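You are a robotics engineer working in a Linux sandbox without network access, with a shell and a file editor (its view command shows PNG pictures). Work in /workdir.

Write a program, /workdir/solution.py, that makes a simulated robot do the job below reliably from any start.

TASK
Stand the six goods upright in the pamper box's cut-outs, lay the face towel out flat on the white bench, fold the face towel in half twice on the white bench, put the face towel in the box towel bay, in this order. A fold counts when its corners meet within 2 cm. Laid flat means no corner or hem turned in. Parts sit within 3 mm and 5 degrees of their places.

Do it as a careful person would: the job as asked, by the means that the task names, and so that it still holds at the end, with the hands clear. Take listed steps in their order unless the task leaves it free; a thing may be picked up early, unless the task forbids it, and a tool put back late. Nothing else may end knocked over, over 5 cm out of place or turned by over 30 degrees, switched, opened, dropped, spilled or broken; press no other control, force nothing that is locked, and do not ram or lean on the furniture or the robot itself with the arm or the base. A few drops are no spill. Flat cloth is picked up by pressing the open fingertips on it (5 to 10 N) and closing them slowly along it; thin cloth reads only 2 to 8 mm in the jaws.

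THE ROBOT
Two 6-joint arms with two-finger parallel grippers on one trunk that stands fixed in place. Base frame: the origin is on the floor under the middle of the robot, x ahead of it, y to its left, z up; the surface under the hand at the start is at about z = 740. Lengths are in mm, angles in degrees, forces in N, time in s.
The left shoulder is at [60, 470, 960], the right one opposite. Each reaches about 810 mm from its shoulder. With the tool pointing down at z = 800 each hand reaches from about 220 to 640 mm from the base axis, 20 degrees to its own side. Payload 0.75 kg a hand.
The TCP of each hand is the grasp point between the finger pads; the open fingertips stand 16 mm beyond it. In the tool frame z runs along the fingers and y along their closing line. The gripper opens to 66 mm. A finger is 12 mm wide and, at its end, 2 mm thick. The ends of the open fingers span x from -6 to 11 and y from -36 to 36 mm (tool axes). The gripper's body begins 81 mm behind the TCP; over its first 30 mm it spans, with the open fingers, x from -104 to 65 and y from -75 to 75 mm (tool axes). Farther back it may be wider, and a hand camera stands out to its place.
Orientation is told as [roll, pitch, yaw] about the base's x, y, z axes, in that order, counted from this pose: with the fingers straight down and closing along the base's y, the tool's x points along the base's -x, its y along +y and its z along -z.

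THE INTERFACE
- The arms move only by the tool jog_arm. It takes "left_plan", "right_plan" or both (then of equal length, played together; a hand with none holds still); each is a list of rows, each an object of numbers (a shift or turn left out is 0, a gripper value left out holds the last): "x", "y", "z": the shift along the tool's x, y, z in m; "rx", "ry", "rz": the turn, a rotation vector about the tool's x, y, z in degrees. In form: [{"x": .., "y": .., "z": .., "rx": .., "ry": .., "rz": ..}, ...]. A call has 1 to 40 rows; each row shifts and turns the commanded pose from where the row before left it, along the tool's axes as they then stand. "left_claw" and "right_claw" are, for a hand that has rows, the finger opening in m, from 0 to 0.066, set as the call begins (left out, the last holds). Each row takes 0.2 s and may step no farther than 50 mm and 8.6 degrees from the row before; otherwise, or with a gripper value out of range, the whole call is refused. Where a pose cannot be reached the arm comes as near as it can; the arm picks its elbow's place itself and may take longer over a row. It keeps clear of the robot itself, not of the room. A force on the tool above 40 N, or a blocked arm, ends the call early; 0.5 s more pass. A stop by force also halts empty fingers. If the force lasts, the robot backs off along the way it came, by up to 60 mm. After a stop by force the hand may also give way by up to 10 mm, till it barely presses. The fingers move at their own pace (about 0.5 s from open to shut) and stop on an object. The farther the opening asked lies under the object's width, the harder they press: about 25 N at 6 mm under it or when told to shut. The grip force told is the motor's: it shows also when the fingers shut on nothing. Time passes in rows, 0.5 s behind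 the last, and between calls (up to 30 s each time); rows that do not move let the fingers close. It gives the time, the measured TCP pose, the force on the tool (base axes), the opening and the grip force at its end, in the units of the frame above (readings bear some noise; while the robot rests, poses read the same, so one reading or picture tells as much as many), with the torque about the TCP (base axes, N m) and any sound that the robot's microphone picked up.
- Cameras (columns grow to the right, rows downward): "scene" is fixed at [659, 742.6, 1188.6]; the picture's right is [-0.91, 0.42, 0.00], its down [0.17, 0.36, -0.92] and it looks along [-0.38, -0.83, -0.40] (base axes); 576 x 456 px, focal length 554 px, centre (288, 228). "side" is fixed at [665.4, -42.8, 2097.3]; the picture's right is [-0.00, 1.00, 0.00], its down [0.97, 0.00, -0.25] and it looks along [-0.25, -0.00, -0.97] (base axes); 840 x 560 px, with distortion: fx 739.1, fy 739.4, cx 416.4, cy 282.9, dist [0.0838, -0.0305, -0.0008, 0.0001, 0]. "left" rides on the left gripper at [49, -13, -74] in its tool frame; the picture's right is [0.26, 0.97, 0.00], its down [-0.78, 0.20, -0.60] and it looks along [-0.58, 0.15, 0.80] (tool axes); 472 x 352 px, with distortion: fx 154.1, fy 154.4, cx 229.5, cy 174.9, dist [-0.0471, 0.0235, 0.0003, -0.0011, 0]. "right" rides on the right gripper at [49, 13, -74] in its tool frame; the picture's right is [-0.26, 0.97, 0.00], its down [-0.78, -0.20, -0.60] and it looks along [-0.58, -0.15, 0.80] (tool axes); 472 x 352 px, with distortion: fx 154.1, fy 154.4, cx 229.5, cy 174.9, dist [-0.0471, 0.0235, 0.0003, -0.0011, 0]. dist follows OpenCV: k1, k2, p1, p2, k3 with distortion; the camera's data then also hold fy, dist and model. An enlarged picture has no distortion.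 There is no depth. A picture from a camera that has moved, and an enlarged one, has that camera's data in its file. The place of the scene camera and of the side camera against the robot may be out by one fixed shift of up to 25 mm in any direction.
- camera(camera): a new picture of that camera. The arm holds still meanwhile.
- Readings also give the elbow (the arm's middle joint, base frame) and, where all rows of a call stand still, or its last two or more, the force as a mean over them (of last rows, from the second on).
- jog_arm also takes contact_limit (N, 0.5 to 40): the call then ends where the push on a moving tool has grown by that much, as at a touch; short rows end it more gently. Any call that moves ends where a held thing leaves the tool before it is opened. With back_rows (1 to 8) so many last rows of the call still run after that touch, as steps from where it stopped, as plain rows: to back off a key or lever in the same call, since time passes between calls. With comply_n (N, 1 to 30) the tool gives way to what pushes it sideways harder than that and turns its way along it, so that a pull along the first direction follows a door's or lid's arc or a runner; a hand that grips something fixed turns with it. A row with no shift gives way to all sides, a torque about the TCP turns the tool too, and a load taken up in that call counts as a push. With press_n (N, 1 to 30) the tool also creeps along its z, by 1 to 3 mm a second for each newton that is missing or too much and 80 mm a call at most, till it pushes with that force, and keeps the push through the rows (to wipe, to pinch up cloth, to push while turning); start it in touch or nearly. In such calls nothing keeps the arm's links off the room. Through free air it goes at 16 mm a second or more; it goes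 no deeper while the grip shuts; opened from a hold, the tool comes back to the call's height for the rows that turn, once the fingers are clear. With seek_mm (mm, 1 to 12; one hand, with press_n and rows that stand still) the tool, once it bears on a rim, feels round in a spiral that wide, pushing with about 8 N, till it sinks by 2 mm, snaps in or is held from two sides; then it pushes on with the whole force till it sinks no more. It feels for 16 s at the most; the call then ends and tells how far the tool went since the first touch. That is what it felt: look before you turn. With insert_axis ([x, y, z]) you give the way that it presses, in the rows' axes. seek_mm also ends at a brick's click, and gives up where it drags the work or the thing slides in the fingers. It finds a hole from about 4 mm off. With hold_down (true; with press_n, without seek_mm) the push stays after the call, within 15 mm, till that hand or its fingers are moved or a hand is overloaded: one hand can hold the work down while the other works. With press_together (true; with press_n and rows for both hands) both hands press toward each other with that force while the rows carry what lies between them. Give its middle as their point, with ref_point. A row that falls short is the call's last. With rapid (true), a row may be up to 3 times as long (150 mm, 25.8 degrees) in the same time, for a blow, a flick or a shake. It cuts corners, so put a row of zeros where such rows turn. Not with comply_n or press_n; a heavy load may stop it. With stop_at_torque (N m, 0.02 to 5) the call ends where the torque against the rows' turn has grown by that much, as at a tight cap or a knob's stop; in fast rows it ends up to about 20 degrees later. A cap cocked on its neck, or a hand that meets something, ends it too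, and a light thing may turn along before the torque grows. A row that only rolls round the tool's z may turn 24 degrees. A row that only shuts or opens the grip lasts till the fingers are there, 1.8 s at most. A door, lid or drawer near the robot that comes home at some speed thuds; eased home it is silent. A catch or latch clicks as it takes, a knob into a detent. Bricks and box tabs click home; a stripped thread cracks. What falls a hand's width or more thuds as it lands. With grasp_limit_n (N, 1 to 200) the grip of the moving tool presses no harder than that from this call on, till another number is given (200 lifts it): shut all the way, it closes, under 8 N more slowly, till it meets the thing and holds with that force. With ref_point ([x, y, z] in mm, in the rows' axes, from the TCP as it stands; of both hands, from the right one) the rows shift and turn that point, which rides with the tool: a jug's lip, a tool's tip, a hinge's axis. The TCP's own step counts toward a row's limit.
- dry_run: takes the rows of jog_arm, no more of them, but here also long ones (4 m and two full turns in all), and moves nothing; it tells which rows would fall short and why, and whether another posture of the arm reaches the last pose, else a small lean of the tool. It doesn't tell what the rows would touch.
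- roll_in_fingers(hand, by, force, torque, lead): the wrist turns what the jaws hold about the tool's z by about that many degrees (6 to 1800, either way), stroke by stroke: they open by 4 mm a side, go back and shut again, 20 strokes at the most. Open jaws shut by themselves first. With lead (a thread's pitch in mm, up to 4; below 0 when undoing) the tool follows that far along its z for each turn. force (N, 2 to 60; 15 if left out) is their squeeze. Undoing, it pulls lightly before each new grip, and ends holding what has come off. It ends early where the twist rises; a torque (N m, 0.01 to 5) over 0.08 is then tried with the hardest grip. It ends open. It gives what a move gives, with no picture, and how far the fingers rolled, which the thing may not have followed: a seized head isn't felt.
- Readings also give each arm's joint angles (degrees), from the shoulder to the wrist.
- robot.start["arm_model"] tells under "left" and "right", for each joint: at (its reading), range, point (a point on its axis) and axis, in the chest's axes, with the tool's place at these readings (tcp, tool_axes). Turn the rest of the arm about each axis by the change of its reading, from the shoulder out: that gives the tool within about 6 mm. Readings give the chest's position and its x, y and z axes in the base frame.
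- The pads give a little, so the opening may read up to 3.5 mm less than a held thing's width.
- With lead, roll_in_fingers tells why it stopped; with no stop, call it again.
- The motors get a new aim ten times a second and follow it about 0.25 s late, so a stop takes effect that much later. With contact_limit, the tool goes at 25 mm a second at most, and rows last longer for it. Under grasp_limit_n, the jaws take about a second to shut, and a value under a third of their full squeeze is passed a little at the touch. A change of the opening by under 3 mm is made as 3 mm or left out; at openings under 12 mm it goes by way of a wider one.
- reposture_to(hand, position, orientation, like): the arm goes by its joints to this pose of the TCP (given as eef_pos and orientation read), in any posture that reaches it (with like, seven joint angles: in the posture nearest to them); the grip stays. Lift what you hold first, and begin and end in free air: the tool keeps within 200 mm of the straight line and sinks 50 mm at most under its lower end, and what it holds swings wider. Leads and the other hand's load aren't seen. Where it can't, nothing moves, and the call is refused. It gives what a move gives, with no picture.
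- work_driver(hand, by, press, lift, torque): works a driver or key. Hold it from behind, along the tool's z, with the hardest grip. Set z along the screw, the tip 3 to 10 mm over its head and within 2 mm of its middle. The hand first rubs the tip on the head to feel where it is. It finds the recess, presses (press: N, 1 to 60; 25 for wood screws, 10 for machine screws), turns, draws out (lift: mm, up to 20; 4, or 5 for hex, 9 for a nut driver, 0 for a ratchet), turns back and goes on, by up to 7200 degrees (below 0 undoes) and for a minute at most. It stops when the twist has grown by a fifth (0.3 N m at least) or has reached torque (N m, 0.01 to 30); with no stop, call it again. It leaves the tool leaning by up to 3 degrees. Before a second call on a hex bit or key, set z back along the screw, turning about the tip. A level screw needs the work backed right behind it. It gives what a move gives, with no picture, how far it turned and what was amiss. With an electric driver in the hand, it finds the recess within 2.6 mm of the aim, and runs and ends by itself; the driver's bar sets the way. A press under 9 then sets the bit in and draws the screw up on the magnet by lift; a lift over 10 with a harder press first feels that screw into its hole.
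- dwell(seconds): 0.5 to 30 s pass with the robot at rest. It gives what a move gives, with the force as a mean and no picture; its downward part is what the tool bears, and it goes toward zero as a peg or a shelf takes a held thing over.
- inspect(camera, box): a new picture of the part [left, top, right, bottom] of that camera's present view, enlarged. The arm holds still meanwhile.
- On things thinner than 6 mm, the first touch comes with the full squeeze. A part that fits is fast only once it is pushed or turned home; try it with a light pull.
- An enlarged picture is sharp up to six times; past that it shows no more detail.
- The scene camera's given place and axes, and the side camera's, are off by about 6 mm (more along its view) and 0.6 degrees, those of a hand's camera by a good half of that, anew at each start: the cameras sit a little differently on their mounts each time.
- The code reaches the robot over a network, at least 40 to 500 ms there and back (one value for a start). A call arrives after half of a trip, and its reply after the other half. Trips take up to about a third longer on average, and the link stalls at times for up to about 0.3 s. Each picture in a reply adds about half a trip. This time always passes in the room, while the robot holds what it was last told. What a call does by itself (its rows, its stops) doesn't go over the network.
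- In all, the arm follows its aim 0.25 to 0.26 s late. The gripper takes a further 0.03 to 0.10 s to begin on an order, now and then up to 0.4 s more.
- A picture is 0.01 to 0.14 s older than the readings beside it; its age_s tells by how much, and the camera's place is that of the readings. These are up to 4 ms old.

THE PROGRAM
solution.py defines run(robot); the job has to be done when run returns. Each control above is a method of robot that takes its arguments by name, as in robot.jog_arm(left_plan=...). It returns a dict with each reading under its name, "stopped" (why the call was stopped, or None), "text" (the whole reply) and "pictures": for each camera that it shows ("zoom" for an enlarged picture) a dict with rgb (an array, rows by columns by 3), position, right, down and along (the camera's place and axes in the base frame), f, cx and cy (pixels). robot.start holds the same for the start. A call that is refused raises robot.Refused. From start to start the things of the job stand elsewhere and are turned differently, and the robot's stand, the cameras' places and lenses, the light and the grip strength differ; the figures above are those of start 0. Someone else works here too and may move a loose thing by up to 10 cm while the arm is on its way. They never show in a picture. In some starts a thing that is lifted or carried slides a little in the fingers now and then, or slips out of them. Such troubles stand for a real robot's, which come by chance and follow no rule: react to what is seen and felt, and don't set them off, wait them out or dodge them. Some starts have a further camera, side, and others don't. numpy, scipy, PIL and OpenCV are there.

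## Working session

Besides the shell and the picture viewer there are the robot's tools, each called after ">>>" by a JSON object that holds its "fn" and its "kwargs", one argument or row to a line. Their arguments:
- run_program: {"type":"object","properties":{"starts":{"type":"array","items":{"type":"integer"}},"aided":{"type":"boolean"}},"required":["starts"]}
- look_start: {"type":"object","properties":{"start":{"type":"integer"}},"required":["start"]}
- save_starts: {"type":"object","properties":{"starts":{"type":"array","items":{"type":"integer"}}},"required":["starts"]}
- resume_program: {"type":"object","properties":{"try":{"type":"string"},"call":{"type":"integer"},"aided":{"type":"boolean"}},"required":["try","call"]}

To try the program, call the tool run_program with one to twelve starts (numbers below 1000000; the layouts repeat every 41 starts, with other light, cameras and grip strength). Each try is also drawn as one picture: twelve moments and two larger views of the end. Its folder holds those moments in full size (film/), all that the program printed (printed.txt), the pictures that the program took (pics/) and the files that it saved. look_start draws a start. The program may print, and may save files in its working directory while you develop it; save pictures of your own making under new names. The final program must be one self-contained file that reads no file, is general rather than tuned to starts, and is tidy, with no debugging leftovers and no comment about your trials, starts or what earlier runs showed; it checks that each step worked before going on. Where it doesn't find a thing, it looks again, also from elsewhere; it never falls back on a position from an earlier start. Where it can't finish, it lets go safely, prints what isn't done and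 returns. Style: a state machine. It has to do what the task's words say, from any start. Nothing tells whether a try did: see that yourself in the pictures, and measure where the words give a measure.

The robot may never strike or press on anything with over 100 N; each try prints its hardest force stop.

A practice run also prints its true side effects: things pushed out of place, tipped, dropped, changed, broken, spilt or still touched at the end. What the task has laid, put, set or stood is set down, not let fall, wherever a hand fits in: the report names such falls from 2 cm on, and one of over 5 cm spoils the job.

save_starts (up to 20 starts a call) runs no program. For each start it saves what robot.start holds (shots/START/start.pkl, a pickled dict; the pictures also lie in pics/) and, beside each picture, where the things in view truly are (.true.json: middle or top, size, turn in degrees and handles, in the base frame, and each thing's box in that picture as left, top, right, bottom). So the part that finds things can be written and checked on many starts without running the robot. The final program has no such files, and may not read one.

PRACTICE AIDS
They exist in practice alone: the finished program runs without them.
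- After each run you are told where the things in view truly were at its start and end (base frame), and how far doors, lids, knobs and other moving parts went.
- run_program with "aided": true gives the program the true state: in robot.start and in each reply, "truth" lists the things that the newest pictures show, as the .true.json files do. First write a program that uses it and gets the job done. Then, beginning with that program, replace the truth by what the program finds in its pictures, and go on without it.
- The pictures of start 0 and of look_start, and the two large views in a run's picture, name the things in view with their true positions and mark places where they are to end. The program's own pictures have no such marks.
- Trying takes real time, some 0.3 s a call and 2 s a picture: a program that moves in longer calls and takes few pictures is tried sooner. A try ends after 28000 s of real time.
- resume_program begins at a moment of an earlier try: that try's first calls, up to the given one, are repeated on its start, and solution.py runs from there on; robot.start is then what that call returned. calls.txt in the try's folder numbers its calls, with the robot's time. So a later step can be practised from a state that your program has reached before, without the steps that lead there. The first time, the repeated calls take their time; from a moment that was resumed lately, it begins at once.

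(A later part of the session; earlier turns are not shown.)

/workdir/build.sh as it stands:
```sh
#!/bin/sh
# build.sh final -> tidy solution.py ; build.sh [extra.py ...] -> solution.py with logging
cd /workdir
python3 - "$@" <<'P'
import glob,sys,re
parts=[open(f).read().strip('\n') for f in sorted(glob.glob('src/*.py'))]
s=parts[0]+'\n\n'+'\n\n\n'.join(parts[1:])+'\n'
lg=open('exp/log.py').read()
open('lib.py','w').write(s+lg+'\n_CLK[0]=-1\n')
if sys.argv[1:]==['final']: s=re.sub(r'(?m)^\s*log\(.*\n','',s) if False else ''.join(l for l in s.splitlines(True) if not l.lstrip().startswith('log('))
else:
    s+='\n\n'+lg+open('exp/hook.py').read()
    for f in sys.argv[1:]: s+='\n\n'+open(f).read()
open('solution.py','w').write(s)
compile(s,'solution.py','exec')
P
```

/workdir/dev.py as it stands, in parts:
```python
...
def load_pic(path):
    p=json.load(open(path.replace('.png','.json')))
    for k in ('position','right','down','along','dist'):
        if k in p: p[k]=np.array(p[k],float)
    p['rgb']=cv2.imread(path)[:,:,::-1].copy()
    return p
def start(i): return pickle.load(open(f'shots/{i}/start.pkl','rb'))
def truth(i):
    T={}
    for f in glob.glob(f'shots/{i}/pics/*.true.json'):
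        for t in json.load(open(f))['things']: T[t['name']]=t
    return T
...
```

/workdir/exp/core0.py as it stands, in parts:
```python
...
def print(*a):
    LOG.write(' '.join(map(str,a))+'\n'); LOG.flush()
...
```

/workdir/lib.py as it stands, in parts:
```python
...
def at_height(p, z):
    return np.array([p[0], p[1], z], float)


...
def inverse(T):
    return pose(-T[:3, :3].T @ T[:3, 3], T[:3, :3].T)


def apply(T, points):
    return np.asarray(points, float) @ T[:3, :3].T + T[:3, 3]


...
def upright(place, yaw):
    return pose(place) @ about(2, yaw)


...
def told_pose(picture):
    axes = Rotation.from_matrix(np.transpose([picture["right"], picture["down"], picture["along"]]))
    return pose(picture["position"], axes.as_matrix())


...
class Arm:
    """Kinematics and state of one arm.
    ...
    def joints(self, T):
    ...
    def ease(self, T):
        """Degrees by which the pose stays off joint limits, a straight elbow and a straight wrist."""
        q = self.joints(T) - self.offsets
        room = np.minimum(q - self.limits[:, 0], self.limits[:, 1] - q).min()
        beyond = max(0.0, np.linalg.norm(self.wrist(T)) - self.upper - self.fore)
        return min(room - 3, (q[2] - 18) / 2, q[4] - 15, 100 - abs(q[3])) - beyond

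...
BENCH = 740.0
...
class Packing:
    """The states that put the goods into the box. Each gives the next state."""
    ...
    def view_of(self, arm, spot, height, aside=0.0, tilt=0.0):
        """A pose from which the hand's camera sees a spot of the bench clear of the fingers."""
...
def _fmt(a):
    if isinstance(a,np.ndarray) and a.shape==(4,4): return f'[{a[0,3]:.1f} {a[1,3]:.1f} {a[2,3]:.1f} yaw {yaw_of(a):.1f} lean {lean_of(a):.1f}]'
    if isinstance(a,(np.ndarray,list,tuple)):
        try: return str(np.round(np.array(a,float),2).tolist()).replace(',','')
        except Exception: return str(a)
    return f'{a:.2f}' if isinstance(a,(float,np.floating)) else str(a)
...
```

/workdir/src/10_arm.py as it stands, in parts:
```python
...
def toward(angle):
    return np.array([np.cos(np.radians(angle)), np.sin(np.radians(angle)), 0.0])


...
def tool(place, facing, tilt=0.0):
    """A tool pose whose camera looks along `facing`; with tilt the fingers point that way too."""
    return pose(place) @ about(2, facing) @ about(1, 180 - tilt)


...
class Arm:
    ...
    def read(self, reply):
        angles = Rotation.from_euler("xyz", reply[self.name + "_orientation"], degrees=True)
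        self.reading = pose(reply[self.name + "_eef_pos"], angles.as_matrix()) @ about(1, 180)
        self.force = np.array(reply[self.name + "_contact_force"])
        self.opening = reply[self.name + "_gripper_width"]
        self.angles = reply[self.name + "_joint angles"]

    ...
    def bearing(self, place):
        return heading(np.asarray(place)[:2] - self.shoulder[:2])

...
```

```bash
cd /workdir && cat src/60_plan.py src/90_job.py exp/g1.py exp/log.py exp/hook.py
```

```text
# ------------------------------------------------------------------ choosing grasps

PAD = np.array([2.8, 0.0, 8.0])
GAP = 5.0
WALL_OPENING = 20.0
FURNITURE = [(Shape([prism(oblong(3000, 3000), 0, BENCH - 1.5), prism(oblong(340, 1300), 0, 835)], [BOX.edges]), pose())]


@lru_cache(maxsize=None)
def hand_points(opening):
    """Points on the outside of the fingers, the gripper's body and the camera."""
    points = []
    for z in (16, 12, 8, 4, 0, -6, -12, -20, -30, -45, -60, -75):
        back = 16 - z
        for x in np.linspace(-1.4 - 0.36 * back, 8.3 + 0.2 * back, 3):
            points += [[x, side * (opening / 2 + out), z] for side in (-1, 1) for out in (0, min(2.1 + 0.45 * back, 42))]
    points += [[x, y, -81] for x in np.linspace(-104, 65, 9) for y in np.linspace(-75, 75, 8)]
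    points += [[x, y, z] for x, z in ((40, -66), (72, -80), (80, -110)) for y in (-35, -12, 12, 35)]
    return np.array(points)


def clearance(points, obstacles):
    """About how far the points keep off the (shape, pose)s."""
    least = np.inf
    for shape, T in obstacles:
        local = apply(inverse(T), points)
        least = min(least, *[(local @ planes[:, :3].T + planes[:, 3]).max(1).min() for planes in shape.solids])
    return least


class Grasp:
    """A way to hold a good: the tool's pose in the good's frame."""

    def __init__(self, good, facing, tilt):
        self.good, self.tilt = good, tilt
        self.width = good.width(facing)
        self.opening = min(66.0, round(self.width + 2 * GAP))
        self.pose = tool(UP * good.grip, facing, tilt) @ pose(-PAD)

    def cost(self, arm, T, obstacles):
        """How awkward it is to hold the good like this at pose T; infinite if it can't be done."""
        hand = T @ self.pose
        ease = min(arm.ease(hand), arm.ease(shifted(hand, UP * 40)) + 4)
        if ease < 0 or hand[2, 2] > -0.5:
            return np.inf
        room = clearance(apply(hand, hand_points(self.opening)), obstacles + FURNITURE)
        if room < 1:
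            return np.inf
        aside = abs(wrap(heading(hand[:3, 2] - hand[:3, 0]) - arm.bearing(hand[:3, 3])))
        return 40 / (ease + 2) + 30 / min(room, 12) + aside / 45 + abs(self.tilt - 5) / 15 + (self.width > 55) * 3

    def easiest(self, arm, poses, obstacles):
        """Of these poses of the good and those that look alike, the least awkward: (cost, pose)."""
        alike = [same for T in poses for same in self.good.alike(T)]
        return min(((self.cost(arm, T, obstacles), T) for T in alike), key=first)


def footprint(box):
    return apply(box, level(oblong(200, 330), 0))


def wall_grasp(arm, start, end, obstacles):
    """The easiest hold on a long wall for sliding the box from start to end: (cost, tool in the box's frame)."""
    best = (np.inf, None)
    for x, facing, tilt in product((-98, 98), (90, -90), (0, 10, 20, 30, 40)):
        hold = tool([x, 8, 32], facing, tilt) @ pose(-PAD)
        hands = [T @ hold for T in (start, end)]
        ease = min(arm.ease(hand) for hand in hands)
        room = min(clearance(apply(hand, hand_points(WALL_OPENING)), obstacles + FURNITURE) for hand in hands)
        if ease > 0 and room > 3:
            pushing = (end[:3, 3] - start[:3, 3]) @ start[:3, 0] * x < 0
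            best = min(best, (40 / (ease + 2) + 30 / min(room, 12) + tilt / 10 + 2 * pushing, hold), key=first)
    return best


def slide_is_free(start, end, goods):
    """Whether the box, and a finger beside it, keep off these {good: pose} on the way."""
    for good, T in goods.items():
        middle = apply(T, UP * good.height / 2)
        reach = good.radius + (good.height / 2 if lean_of(T) > 45 else 0)
        way = np.linspace(apply(inverse(start), middle), apply(inverse(end), middle), 25)
        gaps = np.linalg.norm(np.maximum(abs(way[:, :2]) - [100, 165], 0), axis=1) - reach
        if gaps.min() < min(18, gaps[0] - 1):
            return False
    return True


def best_carry(arm, good, start, ends, obstacles):
    """The easiest way to take a good from `start` to one of `ends`: (cost, grasp, start, end)."""
    best = (np.inf, None, None, None)
    tilts = (0, 8, 16, 24, 32, 40, 48, 56, 64) if lean_of(start) < 45 else (35, 45, 55)
    for grasp in [Grasp(good, facing, tilt) for facing in (0, 90)[:1 + (good.period == 180)] for tilt in tilts]:
        effort, pick = grasp.easiest(arm, [start], obstacles)
        if effort < best[0]:
            more, place = grasp.easiest(arm, ends, obstacles)
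            best = min(best, (effort + more, grasp, pick, place), key=first)
    return best

# ------------------------------------------------------------------ the job


class Job(Packing):
    def __init__(self, robot):
        self.rig = Rig(robot)
        self.box = self.home = None
        self.loose, self.seated, self.restood = {}, [], set()
def run(robot):
    job=Job(robot);state=job.calibrate
    try:
        while state:
            log('==',state.__name__);state=state()
    except Trouble as e: log('TROUBLE',e);print('trouble',e)
import time as _t
_LOG=[]
def _fmt(a):
    if isinstance(a,np.ndarray) and a.shape==(4,4): return f'[{a[0,3]:.1f} {a[1,3]:.1f} {a[2,3]:.1f} yaw {yaw_of(a):.1f} lean {lean_of(a):.1f}]'
    if isinstance(a,(np.ndarray,list,tuple)):
        try: return str(np.round(np.array(a,float),2).tolist()).replace(',','')
        except Exception: return str(a)
    return f'{a:.2f}' if isinstance(a,(float,np.floating)) else str(a)
_CLK=[0,0]
def log(*a):
    if _CLK[0]>=0:
        with open('log.txt','a') as f: f.write(f'{_CLK[0]:3} {_CLK[1]:5.0f} '+' '.join(_fmt(x) for x in a)+'\n')
TRUTH={}
class Spy:
    def __init__(s,r): s.r=r;s.start=r.start;s.Refused=r.Refused;s.eat(r.start);_CLK[0]=0
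    def eat(s,reply):
        _CLK[0]+=1;_CLK[1]=reply.get('clock',_CLK[1])
        for t in reply.get('truth') or []: TRUTH[t['name'].split()[-1]]=t
        if reply.get('stopped'): log('STOPPED',reply['stopped'])
        return reply
    def __getattr__(s,n): return lambda **k: s.eat(getattr(s.r,n)(**k))
_init=Rig.__init__
Rig.__init__=lambda self,robot:_init(self,Spy(robot))
```

```bash
cd /workdir && cat src/70_goods.py
```

```text
# ------------------------------------------------------------------ the goods

HIGH = 900.0


class Packing:
    """The states that put the goods into the box. Each gives the next state."""

    def obstacles(self, but=None):
        goods = {**self.loose, **{good: self.box @ good.seat for good in self.seated}}
        return [(BOX, self.box)] + [(good, T) for good, T in goods.items() if good is not but]

    def rest(self, *arms):
        """Lift the hands away to their own sides."""
        self.rig.travel({arm: tool([300, 430 * arm.side, 1020], 0) for arm in arms or self.rig.arms}, HIGH + 20)

    def view_of(self, arm, spot, height, aside=0.0, tilt=0.0):
        """A pose from which the hand's camera sees a spot of the bench clear of the fingers."""
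        bearing = arm.bearing(spot)
        for tilt in np.arange(tilt, 60, 5):
            T = tool(at_height(spot, height), bearing + aside, tilt)
            T = shifted(T, -toward(bearing + aside) * (height - BENCH) * np.tan(np.radians(tilt)))
            if arm.ease(T) > 2:
                break
        return T

    def calibrate(self):
        """Find the cameras on their mounts and the joints' offsets, by looking at the fingers and the box."""
        rig = self.rig
        rig.travel({arm: tool([330, 360 * arm.side, 1030], 0) for arm in rig.arms}, HIGH, claws=dict.fromkeys(rig.arms, 66))
        views = {arm: [rig.look(arm)] for arm in rig.arms}
        guess = None
        for x, y, facing in ((350, -250, 50), (420, -150, 10), (300, -100, 30), (480, -250, 60)):
            rig.travel({rig.right: tool([x, y, 1030], facing, 15)}, HIGH)
            view = rig.look(rig.right)
            views[rig.right].append(view)
            sighted = (sight_box(view, T, 3.5) for T in box_guesses(views[rig.right]))
            guess = next((upright(at_height(T[:3, 3], BENCH), yaw_of(T)) for T in sighted if T is not None), None)
            if guess is not None:
                break
        if guess is None:
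            raise Trouble("the box is not to be seen")
        sightings = []
        for arm in (rig.right, rig.left):
            spot = apply(guess, [0, 45, 0])
            for height, aside, tilt in ((1000, 0, 0), (930, 50, 10), (900, 0, 35), (930, -50, 10), (1060, -20, 30), (960, 25, 20)):
                rig.travel({arm: self.view_of(arm, spot, height, aside * -arm.side, tilt)}, HIGH)
                views[arm].append(rig.look(arm))
            self.rest(arm)
            if fit_camera(arm, views[arm]) < 0.5:
                raise Trouble("the fingers are not to be seen")
            sighted = [(view, sight_box(view, guess, 3.5)) for view in views[arm][-6:]]
            found = [(view, inverse(view.eye) @ T) for view, T in sighted if T is not None]
            if len(found) < 4:
                raise Trouble("the box was not seen often enough")
            sightings += found
        self.box, misses = fit_joints(sightings, guess)
        log("calib", len(sightings), abs(misses).max(1), rig.left.offsets, rig.right.offsets)
        if np.percentile(abs(misses).max(1), 80) > 8:
            raise Trouble("the views of the box disagree")
        self.home = self.box
        self.front = min(305.0, footprint(self.box)[:, 0].min())
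        return self.survey

    def see_box(self, view, others=()):
        """Bring the box's pose up to date from a view; gives it as this view has it, or None."""
        others = [*others, *self.obstacles()[1:]]
        T, share, count = fit(BOX, self.box, [view], (6, 6, 1.5, 0.4, 0.4, 2), (8, 5, 3, 2, 2), others)
        log("box", difference(self.box, T), share, count)
        if share < 0.65 or count < 50:
            sighted = (sight_box(view, guess, 1.5, others) for guess in [self.box, *box_guesses([view])])
            T = next((T for T in sighted if T is not None and lean_of(T) < 3), None)
            if T is None:
                return None
        self.box = upright(at_height(T[:3, 3], BENCH), yaw_of(T))
        return T

    def survey(self):
        """Find the box and all goods that are not in their cut-outs, looking farther afield if need be."""
        arm, views = self.rig.right, []
        self.loose = {}
        rounds = [[(430, -180, 30, 10), (480, -420, 0, 10), (250, -420, 0, 0), (250, -200, 20, 0)],
                  [(560, -300, 10, 25), (480, -600, -15, 10), (260, -600, -20, 0), (400, 0, 50, 15), (280, -40, 40, 0)]]
        for stops in rounds:
            for x, y, facing, tilt in stops:
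                self.rig.travel({arm: tool([x, y, 1010], facing, tilt)}, HIGH, claws={arm: 66})
                views.append(self.rig.look(arm))
            if all(self.see_box(view) is None for view in views[-len(stops):]):
                continue
            for good in GOODS[::-1]:
                if good not in self.seated and good not in self.loose:
                    T = find_good(good, views, self.box, self.obstacles())
                    log("found", good.name, T)
                    if T is not None:
                        self.loose[good] = T
                        self.front = min(self.front, T[0, 3] - good.radius)
            if len(self.loose) + len(self.seated) == len(GOODS):
                return self.choose
        raise Trouble("not all goods are to be seen")

    def nearer_place(self, goods):
        """Where the box can slide past these {good: pose} so that its empty cut-outs are in easy reach."""
        arm, best = self.rig.right, (np.inf, self.box)
        seats = np.array([good.seat[:3, 3] for good in GOODS if good not in self.seated])
        for x, y in product(range(-180, 21, 20), range(-240, 1, 20)):
            end = shifted(self.box, [x, y, 0])
            holes = apply(end, seats)
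            far = np.maximum([arm.distance(hole) - 600 for hole in holes], 0)
            cost = (far ** 2).mean() / 10 + np.hypot(x, y) / 4
            steady = holes[:, 0].min() > self.front + 10 and footprint(end)[:, 0].min() > max(200, self.front - 70)
            if cost < best[0] and (steady or x == y == 0) and slide_is_free(self.box, end, goods):
                if x == y == 0 or wall_grasp(arm, self.box, end, [*goods.items()])[1] is not None:
                    best = (cost, end)
        return best

    def free_spots(self, good):
        """Places on the bench, in easy reach and away from all else, to stand a good on."""
        spots = [[x, y, BENCH] for x in range(340, 541, 50) for y in range(-540, -200, 40)]
        things = [(shape, T) for shape, T in self.obstacles(good)]
        rooms = [min(clearance(np.array([spot]) + UP * 15, things), 90) - 0.1 * (spot[1] + 540) for spot in spots]
        return [pose(spots[k]) for k in np.argsort(rooms)[::-1][:2]]

    def choose(self):
        """Take the next good, low ones first; before that bring the box within reach."""
        arm = self.rig.right
        waiting = [good for good in GOODS if good in self.loose]
        if not waiting:
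            return self.check_goods
        good = waiting[0]
        far = arm.distance(apply(self.box, good.seat[:3, 3]))
        if far > 645:
            end = self.nearer_place(self.loose)[1]
            if arm.distance(apply(end, good.seat[:3, 3])) < far - 25:
                self.box_target = end
                return self.shift_box
        if far > 690:
            without = {good: self.nearer_place({g: T for g, T in self.loose.items() if g is not good})[0] for good in waiting}
            good = min(without, key=without.get)
            far = arm.distance(apply(self.box, good.seat[:3, 3]))
        self.good, self.to_box = good, far <= 690
        return self.pick

    def plan_carry(self):
        """Plan the way into the cut-out or, where one grasp won't do for that, to a free spot."""
        arm, good = self.rig.right, self.good
        start, obstacles = self.loose[good], self.obstacles(good)
        plan = best_carry(arm, good, start, [self.box @ good.seat], obstacles) if self.to_box else (np.inf,)
        if plan[0] > (40 if good in self.restood else 28):
            self.to_box = False
            plan = best_carry(arm, good, start, self.free_spots(good), obstacles)
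        if plan[1] is None:
            raise Trouble(f"there is no way to take the {good.name}")
        log("plan", good.name, self.to_box, plan[0], plan[1].tilt, plan[1].width)
        _, self.grasp, self.loose[good], self.target = plan

    def shift_box(self):
        self.slide_box(self.box_target)
        return self.choose

    def slide_box(self, end):
        """Hold the box by a long wall and slide it to about this pose."""
        rig, arm = self.rig, self.rig.right
        goods = self.obstacles()[1:]
        for _ in range(3):
            before = self.box
            hold = wall_grasp(arm, before, end, goods)[1]
            if hold is None:
                raise Trouble("there is no way to hold the box")
            rig.travel({arm: shifted(before @ hold, UP * 75)}, HIGH, claws={arm: 40})
            seen = self.see_box(rig.look(arm))
            if seen is None:
                raise Trouble("the box is not where it was")
            if np.linalg.norm(seen[:3, 3] - before[:3, 3]) < 10:
                break
        hand = seen @ hold
        rig.move({arm: [shifted(hand, UP * 22)]}, 25, {arm: WALL_OPENING})
        rig.correct({arm: shifted(hand, UP * 22)}, 2.5)
        rig.move({arm: [hand]}, 12)
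        rig.grip({arm: 0})
        log("wall", difference(hand, arm.now), arm.opening)
        if not 1.5 < arm.opening < 8:
            raise Trouble("the fingers missed the box's wall")
        held = inverse(arm.now) @ seen
        rig.move({arm: [shifted(end @ inverse(held), UP * 5)]}, 20)
        self.box = arm.now @ held
        log("slid", end, self.box)
        rig.grip({arm: WALL_OPENING})
        rig.move({arm: [shifted(arm.now, UP * 90)]}, 30)
        self.box = upright(at_height(self.box[:3, 3], BENCH), yaw_of(self.box))
        if self.see_box(rig.look(arm)) is None:
            raise Trouble("the box was lost while it slid")
        log("slid to", self.box)

    def around(self, good, T, margin):
        """Corners of the space that a good takes at pose T, with a margin."""
        side = 2 * (good.radius + margin)
        return apply(T, np.vstack([level(oblong(side, side), z) for z in (-margin, good.height + margin)]))

    def headroom(self, a, b, but=None):
        """The top of what stands near the way from a to b."""
        way = np.linspace(a[:2], b[:2], 30)
        tops = [apply(T, UP * good.height)[2] for good, T in self.obstacles(but)[1:]
                if np.linalg.norm(way - T[:2, 3], axis=1).min() < 95]
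        return max([BENCH + WALL_TOP + 2, *tops])

    def pick(self):
        """Look at the good from close by, take it and lift it."""
        rig, arm, good = self.rig, self.rig.right, self.good
        for _ in range(3):
            self.plan_carry()
            start = self.loose[good]
            hand = start @ self.grasp.pose
            top = self.headroom(start[:3, 3], start[:3, 3])
            rig.travel({arm: shifted(hand, UP * (top + 42 - hand[2, 3]))}, HIGH, claws={arm: 66})
            view = rig.look(arm, self.around(good, start, 14))
            guesses = [upright(start[:3, 3], yaw) @ pose(axes=start[:3, :3]) for yaw in (0, -8, 8)]
            seen, share = settle(good, guesses, [view], 10, self.obstacles(good))
            log("close", good.name, difference(start, seen), share)
            if share < 0.5:
                seen = find_good(good, [rig.look(arm)], self.box, self.obstacles(good))
                if seen is None:
                    raise Trouble(f"the {good.name} is not where it was")
            self.loose[good] = seen
            if share >= 0.5 and self.grasp.cost(arm, seen, self.obstacles(good)) < np.inf:
                break
        else:
            raise Trouble(f"the {good.name} could not be made out")
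        hand = seen @ self.grasp.pose
        above = shifted(hand, UP * (good.height - good.grip + 16))
        rig.move({arm: [above]}, 20, {arm: self.grasp.opening})
        rig.correct({arm: above}, 2, point=PAD)
        rig.move({arm: [shifted(arm.goal, hand[:3, 3] - above[:3, 3])]}, 10)
        rig.correct({arm: hand}, 2, 2, PAD)
        log("at grasp", difference(hand, arm.now))
        rig.grip({arm: 0})
        log("gripped", arm.opening, self.grasp.width)
        if not -5 < arm.opening - self.grasp.width < 2:
            raise Trouble(f"the fingers missed the {good.name}")
        slip = difference(arm.now, hand)
        self.held = pose(slip[:3] * [1, 0, 1]) @ inverse(self.grasp.pose)
        del self.loose[good]
        return self.insert if self.to_box else self.set_down

    def carry(self, T):
        """Carry the held good, low over what is in the way, to pose T."""
        arm = self.rig.right
        foot = self.headroom((arm.now @ self.held)[:3, 3], T[:3, 3]) + 22
        hand = T @ inverse(self.held)
        self.rig.travel({arm: hand}, foot + hand[2, 3] - T[2, 3], 30)

    def see_held(self):
        """Bring up to date how the good sits in the fingers."""
        arm, good = self.rig.right, self.good
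        if arm.opening < self.grasp.width - 8:
            raise Trouble(f"the {good.name} slipped out of the fingers")
        view = self.rig.look(arm, self.around(good, arm.now @ self.held, 8))
        middle = pose(UP * good.grip)
        shape, spread = Moved(good, inverse(middle)), (2, 2, 2, 2, 2, 2 * bool(good.period))
        found = fit(shape, view.hand @ self.held @ middle, [view], spread, (8, 5, 3, 2, 2))
        log("held", good.name, difference(view.hand @ self.held @ middle, found[0]), found[1], found[2])
        self.held = inverse(view.hand) @ found[0] @ inverse(middle)

    def insert(self):
        rig, arm, good = self.rig, self.rig.right, self.good
        depth = INSERT_TOP - HOLE_FLOOR
        seat = inverse(self.box) @ self.target
        self.carry(shifted(self.target, UP * (depth + 25)))
        for height in (14, 4):
            self.see_held()
            box = self.see_box(rig.look(arm), [(good, arm.now @ self.held)])
            if box is None:
                raise Trouble("the box is not where it was")
            mouth = box @ seat @ pose(UP * depth)
            hand = mouth @ pose(UP * height) @ inverse(self.held)
            if height == 14:
                rig.move({arm: [hand]}, 8)
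            else:
                rig.move({arm: [shifted(arm.goal, -UP * 8)]}, 8)
            log("foot", difference(mouth, arm.now @ self.held))
            for _ in range(4):
                rig.correct({arm: hand}, 0.5, 1, self.held[:3, 3])
                log("  foot", difference(mouth, arm.now @ self.held))
        rig.move({arm: [shifted(arm.goal, -UP * 12)]}, 4)
        off = difference(mouth, arm.now @ self.held)
        log("down", off, arm.force)
        if off[2] > -2.5:
            axis = -arm.reading[2, :3]
            reply = rig.play({arm: [arm.aim] * 4}, press_n=8, seek_mm=4, insert_axis=axis.tolist())
            log("seek", difference(mouth, arm.now @ self.held), reply["text"][:600])
            rig.look(arm, self.around(good, arm.now @ self.held, 8))
            arm.aim = arm.reading
        else:
            rig.move({arm: [shifted(arm.goal, -UP * (off[2] + depth + 5))]}, 5)
        log("bottom", difference(mouth, arm.now @ self.held), arm.force)
        rig.grip({arm: self.grasp.opening})
        log("open", difference(mouth, arm.now @ self.held))
        rig.move({arm: [shifted(arm.goal, UP * 80)]}, 20)
        self.resync(arm)
        self.seated.append(good)
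        view = rig.look(arm)
        box = self.see_box(view)
        T, share, count = fit(good, box @ seat, [view], (1, 1, 5, 1, 1, 1), others=self.obstacles(good))
        log("seated", difference(box @ seat, T), share, count)
        return self.choose

    def resync(self, arm):
        before = arm.reading
        angles = Rotation.from_matrix((before @ about(1, -180))[:3, :3]).as_euler("xyz", degrees=True)
        self.rig.take(self.rig.robot.reposture_to(hand=arm.name, position=before[:3, 3].tolist(), orientation=angles.tolist()))
        log("resync", difference(before, arm.aim), difference(before, arm.reading))
        arm.aim = before

    def set_down(self):
        """Stand the held good on the bench."""
        rig, arm, good = self.rig, self.rig.right, self.good
        self.carry(shifted(self.target, UP * 25))
        self.see_held()
        hand = self.target @ inverse(self.held)
        rig.move({arm: [shifted(hand, UP * 8)]}, 8)
        rig.correct({arm: shifted(hand, UP * 6)}, 2, 2)
        rig.move({arm: [shifted(arm.goal, -UP * 12)]}, 4)
        self.loose[good] = upright(at_height((arm.now @ self.held)[:3, 3], BENCH), yaw_of(self.target))
        self.restood.add(good)
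        rig.grip({arm: self.grasp.opening})
        rig.move({arm: [shifted(arm.goal, UP * 90)]}, 20)
        return self.choose

    def check_goods(self):
        self.rest(self.rig.right)
        return None
```

```bash
cd /workdir && cat mont.py dev.py && ls runs runs/012_start4 runs/012_start4/pics && cat runs/012_start4/calls.txt | cut -c1-200 && cat runs/012_start4/log.txt; python3 mont.py 012_start4 1 99 4 400
```

```text
import sys,glob,cv2,numpy as np,os
# mont.py run [first last] [cols] [w]
d=sorted(glob.glob(f'runs/{sys.argv[1]}*'))[0]
a,b=(int(sys.argv[2]),int(sys.argv[3])) if len(sys.argv)>3 else (1,9999)
n=int(sys.argv[4]) if len(sys.argv)>4 else 4
W=int(sys.argv[5]) if len(sys.argv)>5 else 400
pat=sys.argv[6] if len(sys.argv)>6 else ''
H=W*3//4
ims=[]
for f in sorted(glob.glob(d+'/pics/*.png'),key=lambda f:int(os.path.basename(f).split('_')[0])):
    k=int(os.path.basename(f).split('_')[0])
    if a<=k<=b and pat in os.path.basename(f):
        im=cv2.imread(f); s=min(W/im.shape[1],H/im.shape[0]); im=cv2.resize(im,None,fx=s,fy=s,interpolation=cv2.INTER_AREA)
        o=np.zeros((H,W,3),np.uint8); o[:im.shape[0],:im.shape[1]]=im[:H,:W]
        cv2.putText(o,str(k),(5,20),0,0.7,(0,0,255),2); ims.append(o)
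while len(ims)%n: ims.append(np.zeros_like(ims[0]))
cv2.imwrite('dbg/a.png',np.vstack([np.hstack(ims[j:j+n]) for j in range(0,len(ims),n)]))
import numpy as np, cv2, json, pickle, glob
def load_pic(path):
    p=json.load(open(path.replace('.png','.json')))
    for k in ('position','right','down','along','dist'):
        if k in p: p[k]=np.array(p[k],float)
    p['rgb']=cv2.imread(path)[:,:,::-1].copy()
    return p
def start(i): return pickle.load(open(f'shots/{i}/start.pkl','rb'))
def truth(i):
    T={}
    for f in glob.glob(f'shots/{i}/pics/*.true.json'):
        for t in json.load(open(f))['things']: T[t['name']]=t
    return T
def proj(p,X):
    X=np.asarray(X,float); d=X-p['position']
    x,y,z=d@p['right'],d@p['down'],d@p['along']
    x=x/z;y=y/z
    if 'dist' in p:
        k1,k2,p1,p2,k3=p['dist']; r2=x*x+y*y; s=1+k1*r2+k2*r2*r2+k3*r2**3
        x,y=x*s+2*p1*x*y+p2*(r2+2*x*x), y*s+p1*(r2+2*y*y)+2*p2*x*y
    return np.stack([p['f']*x+p['cx'],p.get('fy',p['f'])*y+p['cy']],-1)
def ortho(p,c,yaw,w,h,res,z):
    u,v=np.meshgrid((np.arange(int(w/res))+.5)*res-w/2,(np.arange(int(h/res))+.5)*res-h/2)
    a=np.radians(yaw); X=np.stack([c[0]+u*np.cos(a)+v*np.sin(a),c[1]+u*np.sin(a)-v*np.cos(a),np.full_like(u,z)],-1)
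    q=proj(p,X).astype(np.float32)
    return cv2.remap(p['rgb'],q[...,0],q[...,1],cv2.INTER_CUBIC)
def save(n,im): cv2.imwrite('dbg/'+n+'.png',im[:,:,::-1] if im.ndim==3 else im)
def grid(ims,n,size=None):
    ims=list(ims); h,w=ims[0].shape[:2]
    if size: w,h=size
    ims=[cv2.resize(i if i.ndim==3 else np.dstack([i]*3),(w,h),interpolation=cv2.INTER_AREA if i.shape[1]>w else cv2.INTER_CUBIC) for i in ims]
    while len(ims)%n: ims.append(np.zeros_like(ims[0]))
    return np.vstack([np.hstack(ims[j:j+n]) for j in range(0,len(ims),n)])
STARTS=(4,5,8,10,19,40,12,15,22,32)
def dataset(s):
    import lib
    log,T,sw=pickle.load(open(f'runs/010_start{s}/data.pkl','rb'));st=start(s)
    A={h:lib.Arm(h,st) for h in('left','right')};V={}
    for l in log:
        a=A[l['hand']];a.reading=l['reading'];a.opening=l['opening']
        V.setdefault((l['hand'],l['tag']),[]).append(lib.View(l['pic'],a))
    return A,V,T
def overlay(v,items,others=(),scale=1):
    im=cv2.resize(v.rgb,None,fx=scale,fy=scale,interpolation=cv2.INTER_CUBIC)
    for sh,T in items:
        for p in v.edges(sh,T,others)[1]: cv2.circle(im,(int(p[0]*scale),int(p[1]*scale)),0 if scale<2 else 1,(255,0,0),-1)
    return im
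def calibrated(s):
    import lib
    A,V,T=dataset(s);cal,box=pickle.load(open('dbg/cal.pkl','rb'))[s]
    for h,a in A.items(): a.camera,a.offsets=cal[h]
    for vs in V.values():
        for v in vs: v.locate()
    up=lambda t:lib.upright(lib.at_height(t['centre'],740),t['yaw'])
    g=box@lib.inverse(up(T['box']))
    return A,V,{n:g@up(t) for n,t in T.items() if 'centre' in t and 'yaw' in t},box
runs:
004_start0
006_start1
006_start36
007_start3
008_start26
009_start1
009_start2
009_start7
010_start10
010_start12
010_start15
010_start19
010_start22
010_start32
010_start4
010_start40
010_start5
010_start8
011_start15
011_start2
011_start4
011_start5
012_start4

runs/012_start4:
calls.txt
film
film.png
log.txt
pics
printed.txt
solution.py

runs/012_start4/pics:
000_left.json
000_left.png
000_right.json
000_right.png
000_scene.json
000_scene.png
000_side.json
000_side.png
002_left.json
002_left.png
003_right.json
003_right.png
006_right.json
006_right.png
008_right.json
008_right.png
011_right.json
011_right.png
018_right.json
018_right.png
023_right.json
023_right.png
025_right.json
025_right.png
027_right.json
027_right.png
1 2.7 s jog_arm
2 2.9 s camera
3 3.3 s camera
4 6.4 s jog_arm
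5 6.7 s camera
6 9.5 s jog_arm
7 9.8 s camera
8 12.9 s jog_arm
9 13.1 s camera
10 22.1 s jog_arm
11 25.0 s jog_arm
12 26.0 s jog_arm
13 27.8 s jog_arm
14 28.1 s camera
15 30.6 s jog_arm
16 31.6 s jog_arm
17 33.5 s jog_arm
18 33.7 s camera
19 34.9 s jog_arm
20 35.2 s camera
21 36.3 s jog_arm
22 36.6 s camera
23 38.9 s jog_arm
  0     0 == calibrate
 23    39 TROUBLE the box was not seen often enough
```

View /workdir/dbg/a.png

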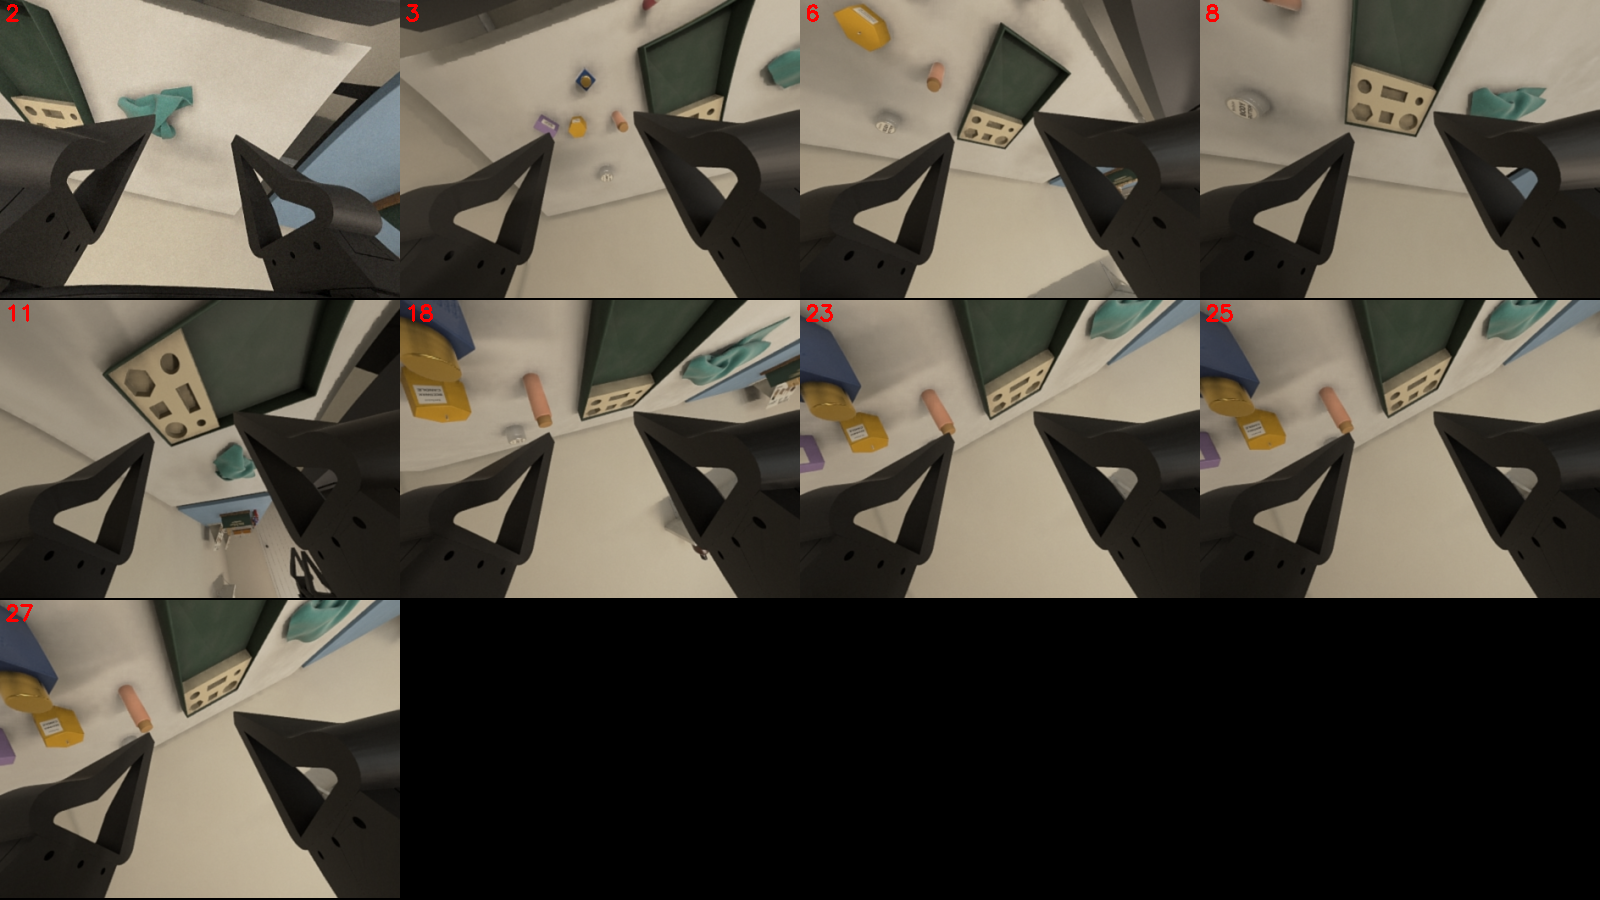

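```bash
cd /workdir && cat runs/012_start4/printed.txt; cat > t1.py <<'E'
from lib import *
import dev,glob,lib
st=dev.start(4);arm=Arm('right',st)
T=dev.truth(4)
b=[t for n,t in T.items() if 'box' in n][0];print(b)
box=upright(at_height(b['centre'],740),b['yaw'])
P=Packing()
spot=apply(box,[0,45,0])
print(arm.limits)
for height, aside, tilt in ((1000, 0, 0), (930, 50, 10), (900, 0, 35), (930, -50, 10), (1060, -20, 30), (960, 25, 20)):
    V=P.view_of(arm,spot,height,aside,tilt);print(lib._fmt(V),arm.joints(V).round(0),arm.ease(V))
for f in sorted(glob.glob('runs/012_start4/pics/*right.png')):
    p=dev.load_pic(f);R=told_pose(p)@inverse(arm.camera);print(f[-13:],lib._fmt(R),arm.joints(R).round(0))
E
python3 t1.py
```

```text
trouble the box was not seen often enough
{'name': 'pamper box', 'centre': [449.0, -92.0, 760.0], 'size': [200.0, 330.0, 40.0], 'yaw': -83.0, 'tilt': 0, 'foot_top_z': [740.0, 780.0], 'box': [71, 43, 201, 204]}
[[-175.          175.        ]
 [ -92.80262663   81.19737337]
 [  -9.20379288  166.79620712]
 [-175.          175.        ]
 [-105.08669222  125.91330778]
 [-175.          175.        ]]
[476.6 -101.6 1000.0 yaw -138.5 lean 175.0] [42. 53. 27. -0. 95.  0.] 4.357853505755303
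[494.5 -120.0 930.0 yaw -88.5 lean 170.0] [ 36.  51.  43.   8.  80. -57.] 12.688002363627803
[409.8 -160.8 900.0 yaw -138.5 lean 145.0] [ 42.  22. 105.   0.  18.  -0.] 2.9795475644434184
[460.5 -81.6 930.0 yaw 171.5 lean 170.0] [47. 51. 43. -8. 80. 57.] 12.688002363627803
[321.8 -154.2 1060.0 yaw -158.5 lean 150.0] [ 59.   5.  91. -20.  61.  44.] 36.38862406153087
[461.7 -159.9 960.0 yaw -113.5 lean 160.0] [ 33.  31.  73.  13.  59. -38.] 27.571049457711872
000_right.png [372.9 -321.3 1055.6 yaw -179.9 lean 179.1] [26.  9. 82. -0. 90. 25.]
003_right.png [331.4 -358.6 1029.9 yaw -179.9 lean 179.4] [22. -0. 97. -0. 84. 22.]
006_right.png [348.1 -252.4 1028.3 yaw -130.4 lean 165.7] [ 35.   3.  95.   4.  68. -15.]
008_right.png [480.8 -131.2 999.6 yaw -141.0 lean 175.1] [39. 47. 37.  0. 91. -0.]
011_right.png [498.0 -147.4 934.3 yaw -91.2 lean 170.1] [ 34.  47.  50.   8.  77. -57.]
018_right.png [315.7 -257.4 899.6 yaw -155.9 lean 126.0] [  44.    1.  145. -162.   21.  175.]
023_right.png [316.4 -246.4 911.0 yaw 177.4 lean 125.7] [  48.   -0.  143. -141.   20.  175.]
025_right.png [313.9 -247.2 915.2 yaw 177.9 lean 124.8] [  49.   -1.  143. -142.   20.  175.]
027_right.png [314.5 -247.7 915.1 yaw 179.4 lean 124.7] [  48.   -1.  144. -143.   20.  174.]
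```

```bash
cd /workdir && python3 - <<'E'
import re
s=open('src/70_goods.py').read()
a=s.index("        bearing = arm.bearing(spot)\n");b=s.index("    def calibrate")
s=s[:a]+'''        facing = arm.bearing(spot) + aside
        tilts = sorted(range(-15, 50, 5), key=lambda other: abs(other - tilt))
        back = toward(facing) * (height - BENCH)
        poses = [tool(at_height(spot, height) - back * np.tan(np.radians(t)), facing, t) for t in tilts]
        return max(poses, key=lambda T: min(arm.ease(T), 8))

'''+s[b:]
open('src/70_goods.py','w').write(s)
E
./build.sh exp/g1.py
```

```text
(no output)
```

>>> {"fn": "run_program", "kwargs": {
  "starts": [4]
}}

```text
start 4: the program ran to its end; ended at 97 s after 58 calls; force stops 0; side effects: none; picture: runs/013_start4/film.png
truly, at the start (base frame, mm): pamper box middle [449.0, -92.0, 760.0], turned -83.0 degrees; lip balm middle [232.0, -186.0, 773.0], turned 138.0 degrees; guest soap middle [407.0, -486.0, 764.0], turned -143.0 degrees; salts tube middle [445.0, -289.0, 784.0], turned 47.0 degrees; butter tin middle [658.0, -370.0, 761.0], turned 170.0 degrees; bath oil bottle middle [322.0, -346.0, 781.0], turned 32.0 degrees; beeswax candle middle [435.0, -405.0, 764.0], turned -100.0 degrees; face towel middle [442.0, 225.0, 764.0], its own corners [[518.0, 259.0, 751.0], [459.0, 185.0, 743.0], [515.0, 202.0, 743.0], [343.0, 317.0, 743.0]], 23% lying open; white bench top [540.0, -40.0, 740.0], turned -90.0 degrees; box towel bay top [385.0, -100.0, 744.0], turned -83.0 degrees
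truly, at the end (base frame, mm): pamper box middle [430.0, -149.0, 760.0], turned -82.0 degrees; lip balm middle [232.0, -186.0, 773.0], turned 138.0 degrees; guest soap middle [407.0, -486.0, 764.0], turned -143.0 degrees; salts tube middle [445.0, -289.0, 784.0], turned 47.0 degrees; butter tin middle [658.0, -370.0, 761.0], turned 170.0 degrees; bath oil bottle middle [322.0, -346.0, 781.0], turned 32.0 degrees; beeswax candle middle [435.0, -405.0, 764.0], turned -100.0 degrees; face towel middle [442.0, 225.0, 764.0], its own corners [[518.0, 259.0, 751.0], [459.0, 185.0, 743.0], [515.0, 202.0, 743.0], [343.0, 317.0, 743.0]], 23% lying open; white bench top [540.0, -40.0, 740.0], turned -90.0 degrees; box towel bay top [366.0, -158.0, 744.0], turned -82.0 degrees
trouble the butter tin could not be made out
```

```bash
cd /workdir && cat runs/013_start4/log.txt; python3 mont.py 013_start4 30 99 4 400
```

```text
  0     0 == calibrate
 31    55 calib 10 [1.72 3.55 3.73 1.98 1.51 2.29 2.58 2.42 1.92 4.65] [2.78 -0.33 -0.12 -5.77 -1.01 5.53] [-1.44 0.14 -0.6 4.37 -2.12 -1.24]
 31    55 == survey
 39    68 box [0.12 -0.34 -0.58 0.11 -0.07 0.15] 0.98 494
 39    68 found salts tube [455.9 -285.9 740.0 yaw 0.0 lean 0.0]
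 39    68 found bath oil bottle [332.7 -343.5 740.0 yaw 31.9 lean 0.0]
 39    68 found lip balm [242.4 -183.7 740.0 yaw 0.0 lean 0.0]
 39    68 found guest soap [417.3 -483.6 740.0 yaw 37.0 lean 0.0]
 39    68 found beeswax candle [446.0 -403.1 740.0 yaw 19.1 lean 0.0]
 39    68 found butter tin [667.2 -367.4 740.0 yaw 0.0 lean 0.0]
 39    68 == choose
 39    68 == shift_box
 41    73 box [0.45 0.13 0.24 0.07 -0.46 -0.4] 0.99 405
 45    79 wall [0.55 -0.86 1.13 0.49 0.12 -0.42] 3.60
 46    81 slid [440.2 -149.3 740.0 yaw -82.5 lean 0.0] [441.0 -146.0 740.4 yaw -82.0 lean 0.5]
 49    84 box [0.94 0.12 0.26 -0.04 -0.49 0.3] 0.99 321
 49    84 slid to [441.3 -147.0 740.0 yaw -81.7 lean 0.0]
 49    84 == choose
 49    84 == pick
 49    84 plan butter tin True 18.75 24 50.00
 51    90 close butter tin [2.18 -1.36 0.0 0.0 0.0 -8.0] 0.44
 52    90 plan butter tin True 18.81 24 50.00
 54    93 close butter tin [-0.28 -0.16 0.0 0.0 0.0 0.0] 0.42
 55    93 plan butter tin True 18.81 24 50.00
 57    96 close butter tin [-0.32 -0.03 0.0 0.0 0.0 0.0] 0.41
 58    96 TROUBLE the butter tin could not be made out
```

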